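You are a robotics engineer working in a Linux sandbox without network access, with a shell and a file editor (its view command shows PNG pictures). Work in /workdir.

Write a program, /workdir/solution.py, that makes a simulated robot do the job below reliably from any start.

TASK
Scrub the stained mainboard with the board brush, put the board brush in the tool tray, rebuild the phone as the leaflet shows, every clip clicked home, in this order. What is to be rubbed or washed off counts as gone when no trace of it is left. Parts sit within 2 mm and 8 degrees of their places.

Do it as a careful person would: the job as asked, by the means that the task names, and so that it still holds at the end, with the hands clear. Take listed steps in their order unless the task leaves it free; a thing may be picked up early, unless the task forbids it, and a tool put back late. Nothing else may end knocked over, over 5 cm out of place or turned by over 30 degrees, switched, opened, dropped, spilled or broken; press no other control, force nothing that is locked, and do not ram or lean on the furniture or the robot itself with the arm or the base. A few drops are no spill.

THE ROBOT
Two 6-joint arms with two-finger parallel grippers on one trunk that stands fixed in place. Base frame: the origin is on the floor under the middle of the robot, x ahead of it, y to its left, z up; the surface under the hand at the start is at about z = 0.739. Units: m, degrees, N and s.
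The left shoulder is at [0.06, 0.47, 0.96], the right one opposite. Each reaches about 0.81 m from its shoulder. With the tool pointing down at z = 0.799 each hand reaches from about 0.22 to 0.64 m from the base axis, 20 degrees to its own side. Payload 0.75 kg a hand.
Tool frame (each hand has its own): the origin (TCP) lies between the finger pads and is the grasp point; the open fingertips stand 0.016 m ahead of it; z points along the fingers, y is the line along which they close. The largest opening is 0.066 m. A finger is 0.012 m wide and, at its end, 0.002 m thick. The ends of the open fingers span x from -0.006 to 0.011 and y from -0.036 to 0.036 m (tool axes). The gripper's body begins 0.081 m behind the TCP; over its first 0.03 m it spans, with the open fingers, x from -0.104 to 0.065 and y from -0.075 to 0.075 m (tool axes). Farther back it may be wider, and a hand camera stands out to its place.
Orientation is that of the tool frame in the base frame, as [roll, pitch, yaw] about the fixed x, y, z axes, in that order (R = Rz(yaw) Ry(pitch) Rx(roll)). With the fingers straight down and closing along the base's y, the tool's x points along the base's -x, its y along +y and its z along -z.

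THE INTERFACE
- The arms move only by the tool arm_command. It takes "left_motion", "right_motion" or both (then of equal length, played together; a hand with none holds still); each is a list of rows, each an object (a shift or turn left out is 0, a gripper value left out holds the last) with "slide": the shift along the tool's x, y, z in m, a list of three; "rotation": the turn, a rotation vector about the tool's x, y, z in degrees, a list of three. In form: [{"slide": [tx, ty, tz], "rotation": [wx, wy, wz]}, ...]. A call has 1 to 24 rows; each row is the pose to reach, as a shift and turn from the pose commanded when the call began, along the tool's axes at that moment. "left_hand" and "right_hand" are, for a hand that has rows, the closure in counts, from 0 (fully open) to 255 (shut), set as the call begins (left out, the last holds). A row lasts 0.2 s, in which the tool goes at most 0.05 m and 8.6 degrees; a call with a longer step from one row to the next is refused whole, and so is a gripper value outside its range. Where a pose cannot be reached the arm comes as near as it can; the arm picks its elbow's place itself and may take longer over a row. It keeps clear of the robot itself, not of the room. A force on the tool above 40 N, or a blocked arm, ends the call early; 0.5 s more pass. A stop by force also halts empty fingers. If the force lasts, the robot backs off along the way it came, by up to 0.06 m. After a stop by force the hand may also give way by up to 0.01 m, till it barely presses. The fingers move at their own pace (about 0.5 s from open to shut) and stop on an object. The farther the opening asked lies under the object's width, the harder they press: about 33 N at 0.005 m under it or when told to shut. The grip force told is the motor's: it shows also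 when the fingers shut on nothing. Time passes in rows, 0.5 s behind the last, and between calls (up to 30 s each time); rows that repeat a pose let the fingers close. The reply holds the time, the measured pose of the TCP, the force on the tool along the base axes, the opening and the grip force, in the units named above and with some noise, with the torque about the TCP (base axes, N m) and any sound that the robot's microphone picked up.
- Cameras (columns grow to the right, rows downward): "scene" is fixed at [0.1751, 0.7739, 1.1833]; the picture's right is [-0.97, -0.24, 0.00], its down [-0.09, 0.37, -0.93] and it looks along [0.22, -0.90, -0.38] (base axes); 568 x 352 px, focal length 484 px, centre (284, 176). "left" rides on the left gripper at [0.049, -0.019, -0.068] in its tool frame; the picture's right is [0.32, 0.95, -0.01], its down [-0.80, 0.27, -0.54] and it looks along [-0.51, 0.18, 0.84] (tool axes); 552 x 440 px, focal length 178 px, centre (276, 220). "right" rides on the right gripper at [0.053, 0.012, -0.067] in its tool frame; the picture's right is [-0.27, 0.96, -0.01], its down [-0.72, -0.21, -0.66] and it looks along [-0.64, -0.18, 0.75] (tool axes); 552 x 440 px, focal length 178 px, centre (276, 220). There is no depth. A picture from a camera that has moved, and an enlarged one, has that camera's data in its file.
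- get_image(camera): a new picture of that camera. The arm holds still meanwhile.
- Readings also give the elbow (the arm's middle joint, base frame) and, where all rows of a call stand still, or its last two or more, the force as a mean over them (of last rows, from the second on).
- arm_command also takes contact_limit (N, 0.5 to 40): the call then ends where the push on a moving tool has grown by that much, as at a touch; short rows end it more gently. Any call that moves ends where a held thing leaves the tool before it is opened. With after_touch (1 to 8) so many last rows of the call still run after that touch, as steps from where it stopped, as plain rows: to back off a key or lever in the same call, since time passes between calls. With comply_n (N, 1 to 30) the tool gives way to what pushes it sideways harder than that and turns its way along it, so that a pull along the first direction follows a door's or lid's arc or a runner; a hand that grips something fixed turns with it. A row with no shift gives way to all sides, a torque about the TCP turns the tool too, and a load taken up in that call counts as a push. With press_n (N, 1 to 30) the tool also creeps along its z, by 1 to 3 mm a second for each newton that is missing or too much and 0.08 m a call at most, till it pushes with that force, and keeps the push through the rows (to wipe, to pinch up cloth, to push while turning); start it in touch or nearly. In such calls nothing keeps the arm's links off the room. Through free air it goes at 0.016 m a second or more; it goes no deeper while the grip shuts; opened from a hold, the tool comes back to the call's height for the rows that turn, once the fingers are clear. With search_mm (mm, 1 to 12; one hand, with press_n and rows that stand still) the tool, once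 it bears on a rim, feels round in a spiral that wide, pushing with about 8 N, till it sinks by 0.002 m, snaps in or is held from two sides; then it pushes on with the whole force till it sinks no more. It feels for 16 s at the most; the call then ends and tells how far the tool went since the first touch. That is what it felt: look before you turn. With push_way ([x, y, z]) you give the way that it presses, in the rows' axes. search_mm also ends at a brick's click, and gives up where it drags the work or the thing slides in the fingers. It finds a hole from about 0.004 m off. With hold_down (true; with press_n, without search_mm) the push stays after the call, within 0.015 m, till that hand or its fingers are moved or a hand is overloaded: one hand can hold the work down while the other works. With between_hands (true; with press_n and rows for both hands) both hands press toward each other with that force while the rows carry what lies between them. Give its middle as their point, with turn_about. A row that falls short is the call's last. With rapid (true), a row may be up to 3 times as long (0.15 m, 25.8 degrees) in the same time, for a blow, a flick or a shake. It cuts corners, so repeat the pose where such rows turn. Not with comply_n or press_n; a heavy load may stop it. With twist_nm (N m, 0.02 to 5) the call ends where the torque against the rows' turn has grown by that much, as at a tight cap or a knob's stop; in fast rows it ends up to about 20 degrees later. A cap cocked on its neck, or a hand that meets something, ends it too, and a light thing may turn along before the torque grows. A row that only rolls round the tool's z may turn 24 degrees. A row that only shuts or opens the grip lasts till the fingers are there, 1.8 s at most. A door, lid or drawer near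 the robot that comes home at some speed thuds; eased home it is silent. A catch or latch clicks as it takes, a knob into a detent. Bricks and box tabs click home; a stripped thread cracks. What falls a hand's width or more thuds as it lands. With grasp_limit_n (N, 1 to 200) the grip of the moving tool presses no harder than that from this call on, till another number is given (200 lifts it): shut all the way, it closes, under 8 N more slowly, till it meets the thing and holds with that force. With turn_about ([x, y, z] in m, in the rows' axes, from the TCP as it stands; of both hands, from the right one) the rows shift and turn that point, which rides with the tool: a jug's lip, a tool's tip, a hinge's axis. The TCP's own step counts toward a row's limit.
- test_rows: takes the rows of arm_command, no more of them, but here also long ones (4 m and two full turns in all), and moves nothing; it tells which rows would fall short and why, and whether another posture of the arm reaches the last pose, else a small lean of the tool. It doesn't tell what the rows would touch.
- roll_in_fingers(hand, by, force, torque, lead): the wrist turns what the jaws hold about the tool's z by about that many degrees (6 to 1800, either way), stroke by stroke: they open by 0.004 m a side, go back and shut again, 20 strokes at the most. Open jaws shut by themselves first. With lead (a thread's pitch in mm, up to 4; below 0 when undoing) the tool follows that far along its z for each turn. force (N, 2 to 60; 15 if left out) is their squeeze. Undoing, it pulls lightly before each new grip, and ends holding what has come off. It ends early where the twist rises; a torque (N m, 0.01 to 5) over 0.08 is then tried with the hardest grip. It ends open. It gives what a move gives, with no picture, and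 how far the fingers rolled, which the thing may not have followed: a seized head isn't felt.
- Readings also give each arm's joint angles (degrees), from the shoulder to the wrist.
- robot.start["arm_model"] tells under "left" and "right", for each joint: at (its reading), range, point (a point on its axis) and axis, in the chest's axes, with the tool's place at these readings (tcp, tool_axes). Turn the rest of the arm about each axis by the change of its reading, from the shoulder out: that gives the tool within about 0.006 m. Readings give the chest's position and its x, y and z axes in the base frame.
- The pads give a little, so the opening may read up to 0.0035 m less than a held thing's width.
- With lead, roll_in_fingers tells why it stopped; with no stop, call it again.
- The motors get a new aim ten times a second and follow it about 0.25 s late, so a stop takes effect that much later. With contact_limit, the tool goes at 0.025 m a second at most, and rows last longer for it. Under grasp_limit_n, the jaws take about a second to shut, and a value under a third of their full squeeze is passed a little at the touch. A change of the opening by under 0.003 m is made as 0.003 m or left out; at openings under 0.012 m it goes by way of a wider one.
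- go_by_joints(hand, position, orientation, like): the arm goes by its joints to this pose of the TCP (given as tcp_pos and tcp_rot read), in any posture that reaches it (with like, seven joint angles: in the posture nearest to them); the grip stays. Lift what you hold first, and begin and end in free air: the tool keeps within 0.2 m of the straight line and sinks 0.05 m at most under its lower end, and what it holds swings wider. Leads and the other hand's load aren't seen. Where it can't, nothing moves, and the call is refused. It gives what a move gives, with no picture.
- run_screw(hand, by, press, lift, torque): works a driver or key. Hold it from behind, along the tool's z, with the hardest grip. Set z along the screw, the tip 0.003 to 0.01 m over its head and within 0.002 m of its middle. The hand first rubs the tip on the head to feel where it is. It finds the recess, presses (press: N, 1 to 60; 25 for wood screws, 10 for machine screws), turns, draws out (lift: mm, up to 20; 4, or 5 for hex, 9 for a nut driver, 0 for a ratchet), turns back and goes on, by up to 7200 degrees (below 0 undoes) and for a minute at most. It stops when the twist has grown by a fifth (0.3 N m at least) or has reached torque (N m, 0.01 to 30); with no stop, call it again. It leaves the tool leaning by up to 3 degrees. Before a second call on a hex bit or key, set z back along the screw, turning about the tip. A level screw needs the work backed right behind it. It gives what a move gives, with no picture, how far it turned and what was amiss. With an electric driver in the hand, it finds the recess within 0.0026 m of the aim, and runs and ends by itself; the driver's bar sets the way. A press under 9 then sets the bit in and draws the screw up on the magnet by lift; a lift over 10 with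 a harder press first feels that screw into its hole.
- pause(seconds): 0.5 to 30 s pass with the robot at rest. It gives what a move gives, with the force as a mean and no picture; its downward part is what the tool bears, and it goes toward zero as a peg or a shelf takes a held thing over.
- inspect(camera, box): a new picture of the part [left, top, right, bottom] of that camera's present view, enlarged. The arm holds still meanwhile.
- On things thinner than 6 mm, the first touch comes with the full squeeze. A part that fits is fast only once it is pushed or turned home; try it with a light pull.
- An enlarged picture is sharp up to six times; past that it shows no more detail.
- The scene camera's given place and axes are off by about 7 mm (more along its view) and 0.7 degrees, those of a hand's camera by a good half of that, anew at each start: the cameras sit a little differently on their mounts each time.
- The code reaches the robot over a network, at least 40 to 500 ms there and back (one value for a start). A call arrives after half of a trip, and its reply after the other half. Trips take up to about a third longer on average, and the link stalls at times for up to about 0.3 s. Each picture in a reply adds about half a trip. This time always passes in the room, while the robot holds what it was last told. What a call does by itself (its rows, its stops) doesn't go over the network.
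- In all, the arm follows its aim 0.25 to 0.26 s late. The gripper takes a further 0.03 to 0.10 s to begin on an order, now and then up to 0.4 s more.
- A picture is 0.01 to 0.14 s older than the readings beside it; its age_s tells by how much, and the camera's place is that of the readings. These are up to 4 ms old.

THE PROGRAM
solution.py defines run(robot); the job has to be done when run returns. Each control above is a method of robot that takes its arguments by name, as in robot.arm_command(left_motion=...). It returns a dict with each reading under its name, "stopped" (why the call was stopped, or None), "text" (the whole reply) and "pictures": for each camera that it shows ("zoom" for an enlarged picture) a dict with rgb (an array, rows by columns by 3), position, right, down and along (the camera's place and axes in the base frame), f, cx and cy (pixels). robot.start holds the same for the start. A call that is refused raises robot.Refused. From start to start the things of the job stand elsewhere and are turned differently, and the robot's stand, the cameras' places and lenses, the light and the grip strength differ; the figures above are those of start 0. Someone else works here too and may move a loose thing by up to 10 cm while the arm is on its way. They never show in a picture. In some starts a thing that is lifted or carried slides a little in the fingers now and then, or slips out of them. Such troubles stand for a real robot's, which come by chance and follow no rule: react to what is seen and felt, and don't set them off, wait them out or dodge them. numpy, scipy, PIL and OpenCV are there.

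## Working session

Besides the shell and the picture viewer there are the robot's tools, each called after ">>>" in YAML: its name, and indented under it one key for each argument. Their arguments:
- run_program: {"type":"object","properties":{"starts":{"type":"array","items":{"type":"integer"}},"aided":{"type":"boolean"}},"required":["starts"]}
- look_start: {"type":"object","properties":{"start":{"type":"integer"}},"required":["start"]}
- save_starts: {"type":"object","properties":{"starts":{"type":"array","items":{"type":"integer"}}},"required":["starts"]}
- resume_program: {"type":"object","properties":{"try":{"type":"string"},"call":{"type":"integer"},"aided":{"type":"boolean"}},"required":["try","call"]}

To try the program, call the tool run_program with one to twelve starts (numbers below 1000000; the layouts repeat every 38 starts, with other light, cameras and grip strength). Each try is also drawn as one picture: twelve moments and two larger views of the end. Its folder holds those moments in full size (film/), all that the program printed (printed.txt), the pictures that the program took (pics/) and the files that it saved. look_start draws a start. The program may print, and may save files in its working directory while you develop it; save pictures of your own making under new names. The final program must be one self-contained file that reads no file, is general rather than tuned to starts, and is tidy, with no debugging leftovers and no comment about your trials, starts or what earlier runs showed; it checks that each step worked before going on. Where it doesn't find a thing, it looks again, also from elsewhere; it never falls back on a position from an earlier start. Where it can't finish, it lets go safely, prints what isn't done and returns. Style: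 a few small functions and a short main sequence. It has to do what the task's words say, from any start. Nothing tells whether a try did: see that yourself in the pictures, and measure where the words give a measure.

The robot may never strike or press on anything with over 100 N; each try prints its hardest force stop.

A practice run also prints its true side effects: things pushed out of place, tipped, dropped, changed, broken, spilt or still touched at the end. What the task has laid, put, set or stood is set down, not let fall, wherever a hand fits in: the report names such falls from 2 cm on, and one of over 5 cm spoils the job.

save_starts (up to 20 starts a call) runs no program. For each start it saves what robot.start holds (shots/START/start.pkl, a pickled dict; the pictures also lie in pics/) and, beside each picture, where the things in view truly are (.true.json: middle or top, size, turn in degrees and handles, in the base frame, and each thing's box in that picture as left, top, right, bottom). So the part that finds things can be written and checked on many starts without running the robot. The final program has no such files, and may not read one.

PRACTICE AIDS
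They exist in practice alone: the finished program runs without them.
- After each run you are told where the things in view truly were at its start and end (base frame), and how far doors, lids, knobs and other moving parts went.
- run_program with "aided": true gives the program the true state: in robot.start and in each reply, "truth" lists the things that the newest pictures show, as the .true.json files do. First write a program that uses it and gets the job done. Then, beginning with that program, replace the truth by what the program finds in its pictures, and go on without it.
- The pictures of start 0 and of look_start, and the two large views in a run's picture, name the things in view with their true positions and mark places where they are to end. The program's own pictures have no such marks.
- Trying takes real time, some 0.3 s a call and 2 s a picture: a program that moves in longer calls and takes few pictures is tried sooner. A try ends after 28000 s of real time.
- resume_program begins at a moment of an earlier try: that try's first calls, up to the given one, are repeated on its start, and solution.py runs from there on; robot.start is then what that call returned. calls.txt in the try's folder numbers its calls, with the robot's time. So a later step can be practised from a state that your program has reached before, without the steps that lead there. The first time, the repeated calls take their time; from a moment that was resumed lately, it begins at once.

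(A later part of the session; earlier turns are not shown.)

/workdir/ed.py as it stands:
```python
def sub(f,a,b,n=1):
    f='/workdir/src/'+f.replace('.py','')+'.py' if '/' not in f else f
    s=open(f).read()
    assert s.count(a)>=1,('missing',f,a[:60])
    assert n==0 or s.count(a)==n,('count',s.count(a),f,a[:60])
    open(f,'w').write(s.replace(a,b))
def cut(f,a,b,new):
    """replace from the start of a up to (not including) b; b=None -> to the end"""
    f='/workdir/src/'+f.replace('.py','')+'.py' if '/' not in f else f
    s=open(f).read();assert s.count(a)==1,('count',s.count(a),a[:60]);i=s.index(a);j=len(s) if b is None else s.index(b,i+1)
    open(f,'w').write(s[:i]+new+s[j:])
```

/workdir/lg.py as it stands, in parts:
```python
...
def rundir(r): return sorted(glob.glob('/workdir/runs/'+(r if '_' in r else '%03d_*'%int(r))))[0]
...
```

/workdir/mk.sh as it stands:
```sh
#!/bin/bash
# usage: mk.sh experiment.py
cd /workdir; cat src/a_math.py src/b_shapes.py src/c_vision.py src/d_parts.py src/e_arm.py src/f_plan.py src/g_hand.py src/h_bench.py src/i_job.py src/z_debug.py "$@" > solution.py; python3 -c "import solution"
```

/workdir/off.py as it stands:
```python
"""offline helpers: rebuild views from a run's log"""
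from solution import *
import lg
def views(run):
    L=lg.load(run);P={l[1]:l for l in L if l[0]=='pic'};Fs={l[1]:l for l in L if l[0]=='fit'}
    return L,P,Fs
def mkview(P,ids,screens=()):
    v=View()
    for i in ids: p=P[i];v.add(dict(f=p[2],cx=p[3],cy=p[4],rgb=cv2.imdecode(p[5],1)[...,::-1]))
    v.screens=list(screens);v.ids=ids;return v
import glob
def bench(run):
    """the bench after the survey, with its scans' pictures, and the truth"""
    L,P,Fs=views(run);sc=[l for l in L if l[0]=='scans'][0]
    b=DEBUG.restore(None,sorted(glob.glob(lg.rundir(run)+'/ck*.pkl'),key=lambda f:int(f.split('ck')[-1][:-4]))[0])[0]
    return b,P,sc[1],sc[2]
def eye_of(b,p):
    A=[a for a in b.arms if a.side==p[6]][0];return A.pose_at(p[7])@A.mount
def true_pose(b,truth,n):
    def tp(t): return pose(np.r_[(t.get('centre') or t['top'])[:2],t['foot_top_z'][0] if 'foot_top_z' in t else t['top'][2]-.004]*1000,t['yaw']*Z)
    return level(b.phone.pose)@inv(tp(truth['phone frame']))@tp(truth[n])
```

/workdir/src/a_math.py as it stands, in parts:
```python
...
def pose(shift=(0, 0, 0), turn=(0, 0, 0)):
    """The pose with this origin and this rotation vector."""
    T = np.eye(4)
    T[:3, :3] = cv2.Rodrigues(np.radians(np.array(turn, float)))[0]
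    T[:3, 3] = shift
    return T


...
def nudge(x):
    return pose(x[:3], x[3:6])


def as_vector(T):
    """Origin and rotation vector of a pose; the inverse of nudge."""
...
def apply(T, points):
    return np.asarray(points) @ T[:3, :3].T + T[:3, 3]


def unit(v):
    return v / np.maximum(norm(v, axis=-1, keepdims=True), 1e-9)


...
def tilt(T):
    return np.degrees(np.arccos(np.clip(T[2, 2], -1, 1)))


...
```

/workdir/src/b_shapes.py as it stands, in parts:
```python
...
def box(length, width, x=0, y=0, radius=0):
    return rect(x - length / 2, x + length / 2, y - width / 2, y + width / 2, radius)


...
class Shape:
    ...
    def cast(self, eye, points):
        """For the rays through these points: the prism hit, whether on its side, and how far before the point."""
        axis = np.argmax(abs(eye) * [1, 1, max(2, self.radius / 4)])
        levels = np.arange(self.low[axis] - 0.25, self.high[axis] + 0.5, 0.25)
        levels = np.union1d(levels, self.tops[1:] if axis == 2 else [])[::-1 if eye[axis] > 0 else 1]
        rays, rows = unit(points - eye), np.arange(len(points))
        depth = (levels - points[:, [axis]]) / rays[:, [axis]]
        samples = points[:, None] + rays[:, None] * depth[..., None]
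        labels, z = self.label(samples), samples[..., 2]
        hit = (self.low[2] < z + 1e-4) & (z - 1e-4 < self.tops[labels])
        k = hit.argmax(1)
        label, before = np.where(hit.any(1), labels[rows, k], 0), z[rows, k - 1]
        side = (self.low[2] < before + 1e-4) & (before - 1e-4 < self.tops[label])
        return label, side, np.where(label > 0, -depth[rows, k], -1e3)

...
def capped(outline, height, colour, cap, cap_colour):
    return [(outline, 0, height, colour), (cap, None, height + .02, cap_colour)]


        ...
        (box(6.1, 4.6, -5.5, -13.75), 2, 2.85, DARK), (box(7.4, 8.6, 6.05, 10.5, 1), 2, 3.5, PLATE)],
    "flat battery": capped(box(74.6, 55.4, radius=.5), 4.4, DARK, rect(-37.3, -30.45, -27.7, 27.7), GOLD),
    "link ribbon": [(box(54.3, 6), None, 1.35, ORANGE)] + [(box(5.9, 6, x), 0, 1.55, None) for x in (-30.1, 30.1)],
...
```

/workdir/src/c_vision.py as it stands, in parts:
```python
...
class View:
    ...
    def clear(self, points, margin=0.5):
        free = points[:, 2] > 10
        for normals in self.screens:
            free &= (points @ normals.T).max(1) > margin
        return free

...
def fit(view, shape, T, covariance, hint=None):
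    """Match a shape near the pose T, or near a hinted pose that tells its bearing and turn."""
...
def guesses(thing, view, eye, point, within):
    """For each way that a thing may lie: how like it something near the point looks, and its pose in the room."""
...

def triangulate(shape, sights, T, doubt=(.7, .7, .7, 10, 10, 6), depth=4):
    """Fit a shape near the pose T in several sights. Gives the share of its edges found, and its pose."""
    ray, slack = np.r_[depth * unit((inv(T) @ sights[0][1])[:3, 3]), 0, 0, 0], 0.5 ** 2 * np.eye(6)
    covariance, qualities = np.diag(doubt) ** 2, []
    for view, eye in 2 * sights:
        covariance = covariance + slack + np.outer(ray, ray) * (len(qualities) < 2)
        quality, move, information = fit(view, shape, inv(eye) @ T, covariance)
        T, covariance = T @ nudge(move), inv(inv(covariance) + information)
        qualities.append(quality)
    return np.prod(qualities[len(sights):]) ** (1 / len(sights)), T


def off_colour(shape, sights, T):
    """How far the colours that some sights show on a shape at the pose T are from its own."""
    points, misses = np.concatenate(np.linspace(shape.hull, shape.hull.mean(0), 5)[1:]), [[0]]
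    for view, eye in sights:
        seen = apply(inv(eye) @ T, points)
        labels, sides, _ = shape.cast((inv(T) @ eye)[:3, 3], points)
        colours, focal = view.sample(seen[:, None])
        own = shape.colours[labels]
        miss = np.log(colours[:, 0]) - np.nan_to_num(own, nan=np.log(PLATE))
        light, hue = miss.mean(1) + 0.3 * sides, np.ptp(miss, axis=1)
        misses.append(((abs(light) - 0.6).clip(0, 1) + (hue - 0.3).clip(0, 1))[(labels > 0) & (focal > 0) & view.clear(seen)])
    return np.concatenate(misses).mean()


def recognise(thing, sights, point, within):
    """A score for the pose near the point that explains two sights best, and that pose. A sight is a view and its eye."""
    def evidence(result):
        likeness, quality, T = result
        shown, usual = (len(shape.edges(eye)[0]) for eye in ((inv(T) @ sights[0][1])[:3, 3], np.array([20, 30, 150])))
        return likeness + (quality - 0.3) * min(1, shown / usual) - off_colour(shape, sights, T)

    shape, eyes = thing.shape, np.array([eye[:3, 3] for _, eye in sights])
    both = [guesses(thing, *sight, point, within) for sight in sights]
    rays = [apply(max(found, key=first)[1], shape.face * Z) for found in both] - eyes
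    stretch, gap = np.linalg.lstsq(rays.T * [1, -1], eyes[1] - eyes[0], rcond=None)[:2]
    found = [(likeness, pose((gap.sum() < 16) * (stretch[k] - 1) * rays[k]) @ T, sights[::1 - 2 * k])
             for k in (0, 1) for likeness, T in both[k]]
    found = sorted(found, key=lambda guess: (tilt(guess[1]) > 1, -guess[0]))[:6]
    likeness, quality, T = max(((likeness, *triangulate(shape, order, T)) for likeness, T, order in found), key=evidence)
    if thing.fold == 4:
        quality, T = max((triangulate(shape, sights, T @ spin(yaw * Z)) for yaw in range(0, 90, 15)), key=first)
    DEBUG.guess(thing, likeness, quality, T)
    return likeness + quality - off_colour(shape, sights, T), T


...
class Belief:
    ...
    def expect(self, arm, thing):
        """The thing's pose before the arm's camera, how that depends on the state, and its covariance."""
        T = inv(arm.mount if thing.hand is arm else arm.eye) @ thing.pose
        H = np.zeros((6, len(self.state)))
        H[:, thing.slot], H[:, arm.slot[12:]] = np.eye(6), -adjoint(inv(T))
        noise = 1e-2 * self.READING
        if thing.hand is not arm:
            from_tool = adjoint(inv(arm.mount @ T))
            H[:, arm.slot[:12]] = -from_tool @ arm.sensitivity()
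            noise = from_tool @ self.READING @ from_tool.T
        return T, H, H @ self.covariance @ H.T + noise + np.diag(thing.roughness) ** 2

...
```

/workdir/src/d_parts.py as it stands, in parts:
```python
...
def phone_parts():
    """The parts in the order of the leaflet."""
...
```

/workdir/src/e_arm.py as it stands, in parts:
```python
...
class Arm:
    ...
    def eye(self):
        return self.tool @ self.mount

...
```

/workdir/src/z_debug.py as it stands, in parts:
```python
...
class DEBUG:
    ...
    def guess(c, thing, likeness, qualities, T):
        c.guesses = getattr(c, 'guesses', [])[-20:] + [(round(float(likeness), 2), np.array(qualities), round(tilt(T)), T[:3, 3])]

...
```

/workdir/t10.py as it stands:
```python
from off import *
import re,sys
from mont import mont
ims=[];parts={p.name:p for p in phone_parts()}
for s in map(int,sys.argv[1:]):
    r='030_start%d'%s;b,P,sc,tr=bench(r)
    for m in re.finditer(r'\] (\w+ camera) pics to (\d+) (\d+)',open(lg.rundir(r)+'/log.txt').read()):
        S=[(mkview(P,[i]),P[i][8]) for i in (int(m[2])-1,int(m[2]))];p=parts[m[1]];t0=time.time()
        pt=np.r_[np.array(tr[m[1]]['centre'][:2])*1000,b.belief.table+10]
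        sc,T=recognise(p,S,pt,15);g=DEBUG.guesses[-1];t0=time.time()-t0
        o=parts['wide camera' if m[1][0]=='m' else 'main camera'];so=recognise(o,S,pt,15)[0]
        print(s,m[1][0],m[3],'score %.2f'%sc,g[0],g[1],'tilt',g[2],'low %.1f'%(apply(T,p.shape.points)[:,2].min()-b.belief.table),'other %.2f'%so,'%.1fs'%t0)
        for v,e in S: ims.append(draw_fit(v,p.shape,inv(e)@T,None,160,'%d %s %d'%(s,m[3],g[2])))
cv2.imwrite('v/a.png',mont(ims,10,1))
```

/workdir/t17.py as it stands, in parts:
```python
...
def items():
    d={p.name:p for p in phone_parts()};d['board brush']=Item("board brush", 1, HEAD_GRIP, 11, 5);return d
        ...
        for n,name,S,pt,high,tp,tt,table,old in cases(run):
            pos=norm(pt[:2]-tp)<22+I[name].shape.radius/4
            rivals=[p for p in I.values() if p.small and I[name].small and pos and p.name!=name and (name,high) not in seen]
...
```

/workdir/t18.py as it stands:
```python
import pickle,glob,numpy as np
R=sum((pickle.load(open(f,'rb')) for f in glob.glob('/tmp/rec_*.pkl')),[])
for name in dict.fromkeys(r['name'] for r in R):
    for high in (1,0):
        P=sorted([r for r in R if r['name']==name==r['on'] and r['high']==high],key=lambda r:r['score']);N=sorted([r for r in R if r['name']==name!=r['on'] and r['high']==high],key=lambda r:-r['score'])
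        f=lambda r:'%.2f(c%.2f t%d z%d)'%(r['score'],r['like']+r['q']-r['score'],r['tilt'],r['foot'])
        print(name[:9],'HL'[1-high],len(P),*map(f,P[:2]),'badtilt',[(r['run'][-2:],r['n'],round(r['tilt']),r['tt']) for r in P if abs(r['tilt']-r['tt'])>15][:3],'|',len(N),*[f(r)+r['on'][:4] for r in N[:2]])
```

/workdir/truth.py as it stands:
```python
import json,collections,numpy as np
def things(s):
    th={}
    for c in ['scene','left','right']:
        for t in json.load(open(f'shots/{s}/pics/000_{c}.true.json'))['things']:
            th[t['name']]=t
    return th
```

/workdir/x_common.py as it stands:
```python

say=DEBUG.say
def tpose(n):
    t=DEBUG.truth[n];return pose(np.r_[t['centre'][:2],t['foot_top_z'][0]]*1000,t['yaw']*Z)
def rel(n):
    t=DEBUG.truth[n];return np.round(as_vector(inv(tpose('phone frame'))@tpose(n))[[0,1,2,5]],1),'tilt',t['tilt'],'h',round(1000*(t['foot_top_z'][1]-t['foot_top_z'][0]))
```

View /workdir/v/a.png

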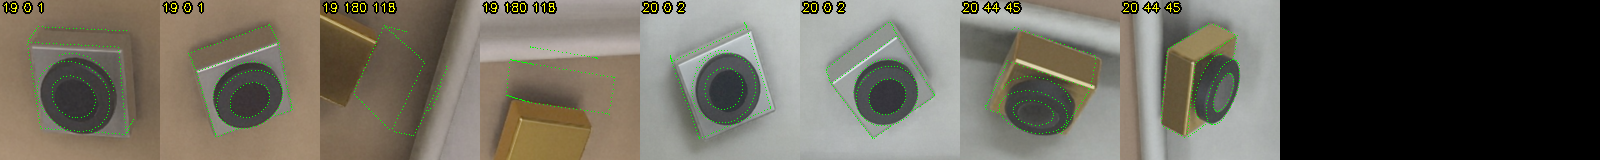

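```bash
cd /workdir && python3 - <<'E'
from ed import *
sub('b_shapes','''        return label, side, np.where(label > 0, -depth[rows, k], -1e3)''','''        return np.where(before + 1e-4 < self.low[2], label > 0, label), side, np.where(label > 0, -depth[rows, k], -1e3)''')
cut('c_vision','''        own = shape.colours[labels]''','''def recognise''','''        own = shape.colours[labels]
        miss, vivid = np.log(colours[:, 0]) - own, np.ptp(own, axis=1)
        light, hue = abs(miss.mean(1) + 0.3 * sides) - 0.7 - vivid / 2, np.ptp(miss, axis=1) - 0.3 - vivid / 2
        misses.append(np.nan_to_num(np.maximum(light, hue).clip(0, 0.5))[(labels > 0) & (focal > 0) & view.clear(seen)])
    return np.concatenate(misses).mean()


''')
cut('c_vision','''    shape, eyes = thing.shape, np.array(''','''    if thing.fold == 4:''','''    shape, eyes, found = thing.shape, np.array([eye[:3, 3] for _, eye in sights]), []
    for pair in zip(*(guesses(thing, *sight, point, within) for sight in sights)):
        rays = [apply(T, shape.face * Z) for _, T in pair] - eyes
        stretch, gap = np.linalg.lstsq(rays.T * [1, -1], eyes[1] - eyes[0], rcond=None)[:2]
        cross = gap.sum() < 2.5 ** 2 and abs(stretch - 1).max() < 0.25
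        found += [(likeness, sights[::1 - 2 * k], pose(cross * (stretch[k] - 1) * rays[k]) @ T, 3.5 if cross else 8)
                  for k, (likeness, T) in enumerate(pair)]
    found = sorted(found, key=lambda guess: (tilt(guess[2]) > 1, -guess[0]))[:7]
    likeness, quality, T = max(((guess[0], *triangulate(shape, *guess[1:])) for guess in found), key=evidence)
''')
sub('c_vision','def triangulate(shape, sights, T, doubt=(.7, .7, .7, 10, 10, 6), depth=4):','def triangulate(shape, sights, T, depth=2, doubt=(.7, .7, .7, 10, 10, 6)):')
sub('c_vision','''        return likeness + (quality - 0.3) * min(1, shown / usual) - off_colour(shape, sights, T)''','''        return likeness + (quality - 0.3) * min(1, shown / usual) - 0.1 * (tilt(T) > 60)''')
sub('c_vision','''    return likeness + quality - off_colour(shape, sights, T), T''','''    return likeness + quality - thing.small * off_colour(shape, sights, T), T''')
E
./mk.sh x_common.py; sed -i 's/            pos=norm/            if not I[name].small: continue\n            pos=norm/' t17.py
export OMP_NUM_THREADS=1; time ( (python3 t17.py 037_start2 037_start36; python3 t10.py 4 12 19 20 21 > /tmp/a) & (python3 t17.py 037_start6 037_start35; python3 t10.py 26 28 29 53 71 >/tmp/b); wait); python3 t18.py; cat /tmp/a /tmp/b | awk '{printf "%s%s t%s/%s s%s o%s z%s; ", $1,$2,$3,$9,$5,$13,$11}'
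```

```text
selfie ca H 4 1.31(c0.02 t3 z7) 1.38(c0.10 t2 z7) badtilt [] | 20 1.12(c0.01 t25 z0)wide 1.07(c0.02 t7 z2)wide
selfie ca L 9 1.41(c0.00 t0 z2) 1.44(c-0.00 t0 z1) badtilt [] | 17 1.09(c0.05 t175 z9)earp 1.00(c0.01 t67 z1)wide
coin moto H 5 1.12(c0.01 t17 z9) 1.17(c0.02 t24 z9) badtilt [('t6', 78, 17, 0), ('t6', 95, 25, 0), ('36', 75, 27, 0)] | 33 1.19(c0.01 t10 z10)- 1.15(c-0.00 t11 z10)fing
coin moto L 3 1.27(c0.00 t2 z13) 1.37(c-0.00 t4 z11) badtilt [] | 26 1.39(c-0.00 t139 z13)- 1.30(c0.00 t52 z21)-
earpiece H 4 1.59(c0.02 t0 z14) 1.59(c0.05 t1 z11) badtilt [] | 19 1.07(c0.00 t139 z1)main 1.05(c0.02 t87 z8)self
earpiece L 6 1.57(c0.00 t0 z11) 1.59(c0.01 t0 z11) badtilt [] | 17 1.12(c0.01 t87 z6)self 1.06(c0.01 t91 z9)self
wide came H 6 1.42(c0.04 t2 z-2) 1.42(c0.05 t3 z2) badtilt [] | 19 0.99(c0.03 t8 z0)main 0.96(c0.04 t13 z-3)main
wide came L 6 1.35(c0.00 t2 z-3) 1.36(c0.01 t2 z-3) badtilt [] | 19 0.86(c0.03 t12 z-1)main 0.85(c0.19 t67 z8)earp
main came H 4 1.22(c0.02 t1 z-4) 1.40(c0.03 t0 z-2) badtilt [] | 29 1.18(c-0.00 t85 z4)earp 1.12(c-0.00 t94 z4)earp
main came L 6 1.10(c0.16 t1 z22) 1.23(c0.15 t0 z0) badtilt [] | 17 1.12(c0.00 t82 z1)earp 1.02(c-0.00 t62 z0)earp
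fingerpri H 5 1.41(c-0.00 t14 z11) 1.42(c0.00 t14 z11) badtilt [] | 55 0.99(c0.09 t1 z6)main 0.87(c0.04 t20 z14)coin
fingerpri L 5 1.22(c0.02 t0 z29) 1.49(c0.02 t0 z13) badtilt [] | 19 0.90(c0.10 t12 z2)main 0.88(c0.19 t10 z-1)wide
4m t0/3 s1.32 o0.87 z3.0; 4w t180/178 s1.37 o0.82 z2.8; 12m t0/1 s1.29 o0.82 z-2.1; 12w t180/177 s1.53 o0.78 z1.8; 19m t0/1 s1.24 o0.70 z0.0; 19w t180/179 s1.44 o0.42 z0.2; 20m t0/2 s1.34 o0.80 z3.2; 20w t44/45 s1.27 o0.91 z2.9; 21m t0/2 s1.37 o0.81 z2.3; 21w t6/6 s1.15 o0.51 z7.5; 26m t47/48 s1.10 o0.67 z3.9; 26w t0/3 s1.36 o0.74 z-0.1; 28m t28/28 s1.26 o0.70 z4.1; 28w t0/1 s1.33 o0.83 z-1.1; 29m t0/1 s1.36 o0.86 z4.2; 29w t123/152 s1.09 o0.53 z1.5; 53m t0/1 s1.41 o0.83 z3.0; 53w t0/2 s1.42 o0.63 z-1.2; 71m t0/1 s1.30 o0.82 z-1.7; 71w t0/1 s1.51 o0.81 z3.1; 
real	6m24.040s
user	12m25.237s
sys	0m10.051s
```

```bash
cd /workdir && python3 - <<'E'
from ed import *
sub('c_vision','return np.concatenate(misses).mean()','return np.median(np.concatenate(misses))')
E
./mk.sh x_common.py; cat > t19.py <<'E'
"""seat verification offline"""
from off import *
import sys,re
DEBUG.say=lambda *a:0
parts={p.name:p for p in phone_parts()}
def cases(run,flt):
    L,P,F=views(run);last=0
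    for l in open(lg.rundir(run)+'/log.txt'):
        m=re.search(r'  fit (\d+) ',l)
        if m: last=int(m[1])
        m=re.search(r'misfit (.*?) \d \[.*?\] (.*)',l)
        if m and re.search(flt,m[1]):
            S=[(mkview(P,F[n][3],F[n][4]),inv(F[n-1][5]@nudge(F[n-1][7]))) for n in (last-2,last)]
            yield parts[m[1]],S,re.sub(r'\s+',' ',m[2])
for run in ('037_start35','037_start6','037_start2','037_start36'):
    for p,S,tr in cases(run,sys.argv[1]):
        seat=p.seats[0];res=[]
        for way in [0*X,X,-X,Y,-Y]:
            span=abs(way)@(p.shape.high-p.shape.low)
            T=seat@pose(1.5*way+1.1*norm(way)*Z,np.cross(way,Z)*130/max(span,1))
            q,T=triangulate(p.shape,S,T,0.5,(1,1,.4,*2*[30/p.shape.radius],3));res.append((q,as_vector(inv(seat)@T)))
        q,e=max(res,key=first)
        print(run[-2:],p.name[:5],tr,'| q',np.round([r[0] for r in res],2),np.round(e,1),'| from seat',np.round(res[0][1][:5],1))
E
python3 t19.py 'earp|coin|selfie' | sed 's/  */ /g'
```

```text
35 selfi [-67.8 6.4 4. 180. ] tilt 0 | q [0.48 0.47 0.48 0.47 0.52] [ 0.2 -0.5 1.8 -7.3 -1.9 0.4] | from seat [-0.1 -0.1 1.2 -2.3 -1. ]
35 selfi [-66.8 6.3 3. 180. ] tilt 0 | q [0.63 0.62 0.64 0.69 0.61] [ 0.4 0.5 0.5 5.3 -3.5 -0.9] | from seat [ 0.2 -0.1 -0.1 -1.7 -4.4]
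35 coin [-66.9 -24.7 3. 155. ] tilt 1 | q [0.5 0.5 0.63 0.5 0.5 ] [-4.3 -0.2 4.9 0.2 27.4 0.2] | from seat [ 0.1 -0.4 -0.2 0.8 0.9]
35 coin [-66.9 -24.7 3. 154. ] tilt 0 | q [0.51 0.46 0.49 0.48 0.49] [-0.3 -0.7 -0.3 -6.9 2.3 -0.1] | from seat [-0.3 -0.7 -0.3 -6.9 2.3]
35 earpi [ -69.3 -8.6 3. -179. ] tilt 23 | q [0.64 0.36 0.64 0.62 0.63] [-2.5 -0.2 1.3 -0.5 21.2 1.8] | from seat [-2.1 -0.1 1.5 -0.8 15. ]
35 earpi [ -69.3 -7.6 3. -179. ] tilt 23 | q [0.71 0.43 0.7 0.7 0.63] [-2.5 -0.1 0.9 0.7 19.5 0.6] | from seat [-2.5 -0.1 0.9 0.7 19.5]
t6 earpi [-68.2 -8. 3. 174. ] tilt 20 | q [0.6 0.41 0.61 0.54 0.42] [-1.2 0.5 1. 1.6 18.5 -5.7] | from seat [-1.1 0.5 0.9 1.6 17.7]
t6 earpi [-68.2 -8. 3. 175. ] tilt 19 | q [0.59 0.48 0.59 0.52 0.54] [-1.2 0.1 1.2 0.7 17.3 -4.1] | from seat [-1.1 0.2 0.9 1.1 16. ]
t2 selfi [-68.3 6.4 4. -94. ] tilt 0 | q [0.36 0.25 0.28 0.35 0.21] [-0.6 -0.2 1. 0.9 -0. -1.5] | from seat [-0.6 -0.2 1. 0.9 -0. ]
t2 selfi [-66.1 6. 3. -94. ] tilt 0 | q [0.57 0.57 0.59 0.5 0.51] [-0.1 0. 0.3 2.3 2.7 0.7] | from seat [-0.1 0.4 -0.1 4. -0.5]
t2 earpi [-66.7 -8.4 3. 180. ] tilt 0 | q [0.69 0.69 0.49 0.69 0.7 ] [ 0.2 -0.5 0.1 -1. -2.1 0.8] | from seat [ 0.2 -0.5 -0. -0.1 -2. ]
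t2 earpi [-67.3 -9.2 3. 180. ] tilt 0 | q [0.61 0.56 0.41 0.61 0.59] [-0.2 -0.1 0.1 2.7 1.7 -0.3] | from seat [-0.2 -0.1 0.1 2.3 1.4]
36 coin [-62.9 -24.1 2. 154. ] tilt 23 | q [0.39 0.44 0.22 0.42 0.41] [ 4.3 0.1 0.6 5.1 -8.4 0.6] | from seat [ 3.4 -0.5 0.6 -4.5 4.8]
36 coin [-65.1 -23.7 3. 156. ] tilt 17 | q [0.47 0.48 0.43 0.46 0.45] [ 2.7 -0.2 0.7 2.9 -10.3 1.6] | from seat [ 2.6 -0.1 0.6 2.9 -8.5]
36 earpi [-67.3 -7.7 3. -0. ] tilt 0 | q [0.67 0.65 0.42 0.67 0.62] [ 0.2 0.2 -0.5 2. 1.2 1.1] | from seat [ 0.2 0.2 -0.5 2. 1.2]
36 earpi [-67.3 -7.7 3. -0. ] tilt 0 | q [0.69 0.68 0.58 0.69 0.7 ] [ 0.2 -0.4 0.4 0.2 -4. 0.1] | from seat [ 0.2 -0.3 0.3 0.6 -4. ]
```

```bash
cd /workdir && sed -i 's/for way in \[0\*X,X,-X,Y,-Y\]/for way in [0*X]/; s/,np.round(e,1),.| from seat.,np.round(res\[0\]\[1\]\[:5\],1))/,np.round(e,1))/' t19.py && sed -i "s/for run in (.*/for run in ('037_start35','037_start6','037_start2','037_start36','038_start35'):/" t19.py && python3 t19.py 'batt|mainb|charg|ribb|shield|finger|cover|bezel' | sed 's/  */ /g; s/\[ /[/g' | sort -k2,2 -s | awk '{$1="";print}'
```

```text
 back [-0. 0. 9. -1.] tilt 0 | q [0.79] [1.2 0.4 1.3 0.9 -0.9 -0.1]
 back [0. 0. 9. -0.] tilt 0 | q [0.82] [0.2 0.4 0.8 -0.1 -0.2 0. ]
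 back [-0. 0. 8. -0.] tilt 0 | q [0.8] [0.2 -0.1 0.4 0.1 0.4 0.2]
 board [-42. 0.5 8. -1. ] tilt 0 | q [0.85] [-0.1 -0.2 1.8 -0.6 0.3 -0.7]
 board [-43. 0.5 6. -6. ] tilt 1 | q [0.91] [-0.5 0.2 1.1 1. -0.5 -5.5]
 board [-42.4 0. 8. -0. ] tilt 0 | q [0.87] [-0.6 -0.4 2.1 0.8 0.1 0.4]
 board [-41.2 -1.4 6. 6. ] tilt 2 | q [0.79] [-0.4 -0.3 1.1 1.1 -1.1 5.7]
 board [-42. 0.5 8. -0. ] tilt 0 | q [0.85] [0. 0. 1.7 -0.6 0.3 -0.3]
 board [-42. -0.5 6. -0. ] tilt 0 | q [0.92] [-0.2 0.1 1.1 0. -0.2 -0.2]
 camer [-56.2 23. 11. 180. ] tilt 0 | q [0.86] [0. 0.3 1.2 0.5 0.1 -0.3]
 camer [-55.2 22.9 10. 175. ] tilt 0 | q [0.81] [0. 0.1 0.2 0.4 0.3 -4.7]
 charg [62.5 -15.2 3. -0. ] tilt 0 | q [0.71] [-0.3 -0.4 0.4 -0.1 0.3 0.3]
 charg [62.5 -14.2 3. -0. ] tilt 0 | q [0.7] [-0.3 0. 0.6 -0.1 0.4 0.2]
 charg [63.4 -14.5 3. 0. ] tilt 0 | q [0.68] [0.4 0. 0.2 -0. 0.3 0.2]
 charg [63.4 -14.5 3. 0. ] tilt 0 | q [0.61] [0.6 0.1 -0.2 0. 0.2 -0. ]
 charg [62.4 -14.5 3. -1. ] tilt 0 | q [0.7] [0.1 -0. -0.1 0.1 0.3 -1.3]
 charg [63. -13.6 3. -1. ] tilt 0 | q [0.64] [0.1 0.3 -0.4 -0.1 -0.4 -1.1]
 charg [63.1 -15.2 3. -2. ] tilt 0 | q [0.62] [-0.3 0.1 -0.7 0.4 -2.1 -1.2]
 charg [62.1 -13.4 3. -1. ] tilt 0 | q [0.65] [0.2 0.5 -0.4 -0.4 -0.2 -0.6]
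 finge [-36.1 -1.7 10. 175. ] tilt 0 | q [0.73] [-1.5 -1.6 2.2 0.2 -0.4 0. ]
 finge [-36. -0.7 10. 178. ] tilt 0 | q [0.68] [-1.3 -0.4 2.2 -0.4 -1. -0.2]
 finge [-36. 1.3 9. -177. ] tilt 0 | q [0.71] [-2. 1. 0.8 -0.7 -0.9 0.1]
 finge [-36. -0.7 9. 179. ] tilt 0 | q [0.72] [-1.3 0. 0.9 0. -0.4 -0.1]
 finge [-36. 0.3 8. 178. ] tilt 0 | q [0.71] [-0.8 0.1 0.1 -0.5 -0.6 0.8]
 flat [14.1 3.5 3. -0. ] tilt 0 | q [0.87] [0.1 -1.1 -1.6 0.3 -0.2 -0.3]
 flat [13.1 3.5 3. -0. ] tilt 0 | q [0.87] [1.7 0.4 1.5 -0. 0.2 -0. ]
 flat [13.2 4.4 3. 0. ] tilt 0 | q [0.77] [0.2 0.9 0.1 0.7 0.8 0.2]
 flat [13.2 4.4 3. 0. ] tilt 0 | q [0.72] [0.3 -2. 3. 2.3 0.1 -0. ]
 flat [12.9 4.2 3. 0. ] tilt 0 | q [0.8] [0.3 0.1 2.1 -0.7 -0.4 -0.2]
 flat [13.3 4.6 3. -1. ] tilt 0 | q [0.82] [-0.1 0.4 1.1 0.3 -0.5 -0.4]
 flat [12.9 5.8 3. -0. ] tilt 0 | q [0.81] [0.1 1.4 -0.1 0.3 -0.1 -0.1]
 link [25. -28.9 7. 180. ] tilt 0 | q [0.88] [-0.5 -0. 2.2 0.3 -0.2 -0.1]
 link [26. -28.9 6. 180. ] tilt 0 | q [0.89] [-0.3 0.2 0.2 1.6 0. 0.3]
 link [25.5 -28.9 7. 179. ] tilt 0 | q [0.9] [-0.7 0.3 1.2 1.1 -0.1 -1.1]
 link [25.7 -28. 6. 178. ] tilt 0 | q [0.87] [-0.5 0.4 -0.1 1.3 0.1 -1.6]
 link [26.6 -28. 7. 180. ] tilt 0 | q [0.88] [-0.4 0.5 1. 0.1 -0.1 0.3]
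 link [25.7 -28. 8. 180. ] tilt 0 | q [0.87] [0.3 -0.4 2.7 0.1 -0.1 -1. ]
 link [26.2 -28.2 6. 179. ] tilt 0 | q [0.87] [-0.7 0.2 0.2 1.5 -0. -0.9]
 stain [-29. 1. 3. -0.] tilt 0 | q [0.7] [0.6 -0.1 0.4 0.2 -0.4 0.1]
 stain [-30. 1. 3. -0.] tilt 0 | q [0.72] [0.5 0.2 0.8 0.1 -0.9 -0.1]
 stain [-29.6 0.2 3. 0. ] tilt 0 | q [0.75] [-0.1 -0.1 -0.1 0.2 -0.3 -0.1]
 stain [-29.8 -0.8 3. 0. ] tilt 0 | q [0.72] [-0.1 0. -0.1 -0.7 -0.3 0.3]
 stain [-28.6 -0.2 3. 0. ] tilt 0 | q [0.74] [0.6 -0.8 1.2 -0.4 1.1 0.2]
 stain [-29.2 -1. 3. 0. ] tilt 0 | q [0.74] [-0.1 -0.3 -0.6 -0.4 -0. 0.3]
 stain [-29.1 0.5 3. -1. ] tilt 0 | q [0.72] [0.6 -0.5 1.6 -0.8 0.4 0.2]
 stain [-29.1 -0. 3. -0. ] tilt 0 | q [0.7] [0.4 0.1 0.3 -0.4 0. 0.1]
```

```bash
cd /workdir && python3 - <<'E'
from truth import things
import numpy as np,collections,glob,re
D=collections.defaultdict(list)
for s in range(38):
    t=things(s)
    if 'phone jig' not in t: continue
    z=t['phone jig']['foot_top_z'][0]
    for n,v in t.items():
        if 'foot_top_z' in v and v.get('tilt',0)==0: D[n].append([(v['foot_top_z'][0]-z)*1e3,(v['foot_top_z'][1]-v['foot_top_z'][0])*1e3,*np.array(v['size'])*1e3])
E=collections.defaultdict(list)
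for f in glob.glob('runs/03[4-8]*/log.txt'):
    for l in open(f):
        m=re.search(r'INSPECT \d+ (.*?) h(\d+) score (\S+) .*?\[(.*?)\]',l)
        if m and m[2]!='280' and float(m[3])>1.2:
            z=float(m[4].split()[2])
            if 7<z<19: E[m[1]].append(z)
for n,v in D.items():
    if n in E or 'frame' in n: print(n,len(v),np.round(np.mean(v,0),2),'est foot',np.round(np.mean(E[n] or [0]),1),len(E[n]))
E
```

```text
stained mainboard 24 [13.    3.54 59.   64.    3.  ] est foot 14.0 12
earpiece 2 [13.   3.5  8.  14.   4. ] est foot 11.9 5
charging board 24 [13.    4.08 20.   35.    4.  ] est foot 12.2 4
flat battery 24 [12.92  4.92 74.   55.    5.  ] est foot 11.3 4
wide camera 13 [ 2.31  6.23 11.   11.    6.  ] est foot 9.6 1
loudspeaker 24 [13.    4.54 20.   27.    5.  ] est foot 11.6 4
link ribbon 24 [12.92  1.79 66.    6.    2.  ] est foot 12.2 4
board shield 24 [12.92  1.42 32.   60.    1.  ] est foot 13.0 6
fingerprint sensor 19 [13.    1.89 12.   12.    2.  ] est foot 12.8 3
back cover 24 [ 15.96   2.   150.    68.     2.  ] est foot 17.3 5
camera bezel 24 [12.92  2.13 34.   19.    2.  ] est foot 13.1 3
phone frame 24 [ 20.   9. 152.  70.   9.] est foot 0.0 0
coin motor 2 [13.  4. 10. 10.  4.] est foot 15.4 6
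selfie camera 2 [13.  5.  8.  8.  5.] est foot 11.8 9
```

```bash
cd /workdir && cp -r src src_ctx7 && python3 - <<'E'
from ed import *
# vision: range noise
cut('c_vision','def triangulate(','def off_colour','''def size_noise(T):
    """The covariance of a pose before the camera that comes of judging its distance by its size."""
    ray = np.r_[0.008 * inv(T)[:3, 3], 0, 0, 0]
    return np.outer(ray, ray)


def triangulate(shape, sights, T, depth=2, doubt=(.7, .7, .7, 10, 10, 6)):
    """Fit a shape near the pose T in several sights. Gives the share of its edges found, and its pose."""
    ray = np.r_[depth * unit((inv(T) @ sights[0][1])[:3, 3]), 0, 0, 0]
    P, qualities = np.diag(doubt) ** 2, []
    for view, eye in 2 * sights:
        P = P + 0.4 ** 2 * np.eye(6) + np.outer(ray, ray) * (len(qualities) < 2)
        S = P + 4 * size_noise(inv(eye) @ T) + 0.3 ** 2 * np.eye(6)
        quality, move, information = fit(view, shape, inv(eye) @ T, S)
        T, P = T @ nudge(P @ np.linalg.solve(S, move)), P - P @ information @ inv(np.eye(6) + S @ information) @ P
        qualities.append(quality)
    return np.prod(qualities[len(sights):]) ** (1 / len(sights)), T


''')
sub('c_vision','H @ self.covariance @ H.T + noise + np.diag(thing.roughness) ** 2','H @ self.covariance @ H.T + noise + np.diag(thing.roughness) ** 2 + size_noise(T) * (thing is not arm.fingers)')
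sub('b_shapes','capped(box(74.6, 55.4, radius=.5), 4.4,','capped(box(74.6, 55.4, radius=.5), 4.9,')
E
./mk.sh x_common.py; python3 t19.py 'batt|mainb|charg|cover|coin|earp|selfie' | sed 's/  */ /g; s/\[ /[/g' | sort -k2,2 -s | awk '{$1="";print}' | sed 's/\[.*\] tilt//' | paste - - 
```

```text
 back  0 | q [0.8] [0.7 0.3 0.5 -0.1 -0.6 -0.1]	 back  0 | q [0.82] [0.1 0.2 -0. -0.5 -0.2 0. ]
 back  0 | q [0.81] [-0.2 -0.1 -0.3 0.1 0.4 0.3]	 charg  0 | q [0.71] [-0.4 -0.3 0.1 -0.2 0.3 0.3]
 charg  0 | q [0.71] [-0.6 -0.1 -0.1 0.2 0.1 0.1]	 charg  0 | q [0.68] [0.5 0.1 -0. -0.1 0.4 0.1]
 charg  0 | q [0.62] [0.3 0.2 0.3 -1.5 -0.3 -0.7]	 charg  0 | q [0.7] [0.1 -0. -0.1 0.1 0.3 -1.3]
 charg  0 | q [0.64] [0.2 0.1 0. 0.1 -0.2 -1.1]	 charg  0 | q [0.62] [0. -0.2 0.1 0.6 -1.6 -1.3]
 charg  0 | q [0.65] [0.2 0.2 0. -0.4 -0.1 -0.7]	 coin  1 | q [0.5] [0.1 -0.4 -0.2 0.8 0.9 1. ]
 coin  0 | q [0.47] [-0.2 -0.6 -0.8 -6.4 1.9 1.1]	 coin  23 | q [0.41] [3.6 -0.4 0.3 -3.5 3.9 -0. ]
 coin  17 | q [0.5] [2.8 -0.1 0.4 1.7 -9.5 0.5]	 earpi  23 | q [0.56] [-1.5 -0. 1.6 -0.5 7.7 1.8]
 earpi  23 | q [0.72] [-2.4 0. 0.9 1.3 19.3 0.6]	 earpi  20 | q [0.44] [-0.9 0.4 1. 1.6 12. -2. ]
 earpi  19 | q [0.59] [-1. 0.3 0.8 1.3 15.9 -4. ]	 earpi  0 | q [0.69] [0.2 -0.4 -0. 0.3 -1.8 -0.2]
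 earpi  0 | q [0.62] [-0.2 -0.1 0. 1.9 1.1 -0.5]	 earpi  0 | q [0.68] [0.1 -0. -0.2 2.3 1.3 1.2]
 earpi  0 | q [0.7] [0.3 -0.3 0.2 0.3 -4.6 0.2]	 flat  0 | q [0.88] [0.3 -0.5 -0.5 0.2 -0.2 -0.3]
 flat  0 | q [0.88] [0.7 -0. 0.4 -0. 0.4 0. ]	 flat  0 | q [0.81] [0.2 0.6 0.4 0.1 0.1 -0.1]
 flat  0 | q [0.75] [0.8 -0.3 -0.2 1.8 0.7 0.1]	 flat  0 | q [0.81] [0.6 0.6 0.2 -0.5 -0.4 -0.2]
 flat  0 | q [0.83] [-0.1 0.3 0.8 0.2 -0.7 -0.4]	 flat  0 | q [0.84] [-0.2 1.1 0. 0.7 -0.3 -0.3]
 selfi  0 | q [0.54] [0.3 -0. 1.4 -1.5 -3.2 -1.1]	 selfi  0 | q [0.65] [0.3 -0.1 -0. -1.6 -4.6 -0.1]
 selfi  0 | q [0.39] [-0.6 -0.1 0.9 1. 0. -1.2]	 selfi  0 | q [0.61] [-0. 0.4 -0.1 4.3 -0.6 -1.7]
 stain  0 | q [0.7] [0.5 0. 0. 0.2 -0.3 0.1]	 stain  0 | q [0.72] [0.1 0.4 0.2 0.2 -1. -0. ]
 stain  0 | q [0.75] [-0.1 -0.1 -0. 0.2 -0.3 -0.1]	 stain  0 | q [0.72] [-0.1 -0.2 0.1 -0.5 -0.2 0.3]
 stain  0 | q [0.74] [0.2 -0.6 0.2 -0.4 1.1 0.2]	 stain  0 | q [0.69] [0.2 -0.7 0.2 -0.1 -0.5 -0. ]
 stain  0 | q [0.73] [0.1 -0.2 0.2 -0.8 0.5 0.3]	 stain  0 | q [0.71] [0.3 0.1 0.2 -0.1 0.3 0.1]
```

```bash
cd /workdir && sed 's/ sd .*//; s/  */ /g' runs/037_start2/log.txt | awk -F'[][]' '{split($2,a," "); if ((a[1]>655&&a[1]<=690)||(a[1]>808&&a[1]<=840)) print}' | cut -c1-150; grep -h 'fit.*flat battery' runs/037_start6/log.txt | tail -4 | cut -c1-60
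```

```text
[661 892s] INSPECT 94 earpiece h53 score 1.61 like 0.79 [541.1 -43.4 11.7] off 2 tilt 0 yaw -113 true [540. -45.] 0 67.0
[661 892s] plan earpiece right direct [-113. -20.] [-54. -20.] 13.8 cost 2.4
[665 903s] fit 95 pic 239 r earpiece q 0.86 s 0.3 [ 0.28 -0.39 -0.12 0.03 -0.01 0.02]
[668 907s] fit 96 pic 240 r earpiece q 0.91 s 0.6 [ 0.47 0.41 -0.19 -0.01 -0.02 -0.06]
[672 911s] fit 97 pic 241 r earpiece q 0.90 s 0.5 [ 0.44 0.23 0.23 0.01 -0.01 -0.03]
[674 915s] steer 2 from [ 2.33 -0.68 3.47 -0.13 -0.45 -0.35] to [ 0.38 -0.13 0.22 -0.08 -0.06 -0.01] q [ 39. 60. 48. 10. 55. 145.]
[676 918s] steer 1 from [ 2.2 -0.49 2.3 -0.21 -0.61 0.12] to [ 0.6 -0.25 -0.02 -0.15 -0.19 0.13] q [ 39. 61. 48. 10. 55. 145.]
[677 918s] fit 98 pic 242 r earpiece q 0.89 s 0.2 [ 0.15 0.19 0.02 0.01 0. -0.02]
[677 918s] before [-0.45 -0.34 -0.22 0.14 -0.14 0.17] [ 3.7 2.9 -5.2]
[678 921s] TROUBLE the fingers missed the earpiece
[688 937s] INSPECT 99 earpiece h53 score 1.58 like 0.77 [541.6 -43.7 11.3] off 1 tilt 0 yaw -113 true [540. -45.] 0 67.0
[688 937s] plan earpiece right direct [67. 25.] [-234. 25.] 13.8 cost 2.4
[813 1087s] plan wide camera left STOP [-4. 35.] [-75. 35.] 10.75 cost 4.6
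[816 1096s] fit 126 pic 282 l wide camera q 0.42 s 0.7 [ 0.63 0.13 -1.05 0.05 -0.04 0.57]
[819 1100s] fit 127 pic 283 l wide camera q 0.39 s 1.1 [ 0.72 -0.17 0.53 -0.02 -0.05 -0.21]
[822 1104s] fit 128 pic 284 l wide camera q 0.03 s 2.9 [-0.96 -1.99 1.4 -0.07 -0.02 -0.19]
[823 1106s] steer 1 from [-1.88 -2.45 -0.52 0.09 0.36 -0.52] to [-0.67 0.44 1.19 1.11 0. -0.58] q [ 40. 63. 48. -27. 42. 54.]
[828 1110s] fit 129 pic 285 l wide camera q 0.01 s 0.8 [ 0.49 -0.28 0.36 -0.01 -0.02 -0.02]
[828 1110s] before [-3.17 -1.72 0.58 0.97 0.42 -1.85] [1.7 0. 3.7]
[829 1115s] TROUBLE the fingers missed the wide camera
[838 1127s] INSPECT 130 wide camera h54 score 0.66 like 0.39 [615.2 108.8 -12.8] off 20 tilt 64 yaw 82 true [642. 25.] 0 -92.0
[1838 2714s] misfit flat battery 2 [ 0.25 -0.08  1.07  1.83 
[1876 2764s]   fit 299 pic 654 l flat battery  q 0.67 s 3.5 
[1880 2770s]   fit 301 pic 656 l flat battery  q 0.43 s 6.5 
[1880 2770s] misfit flat battery 2 [-2.09  0.13  3.68 -0.66 
```

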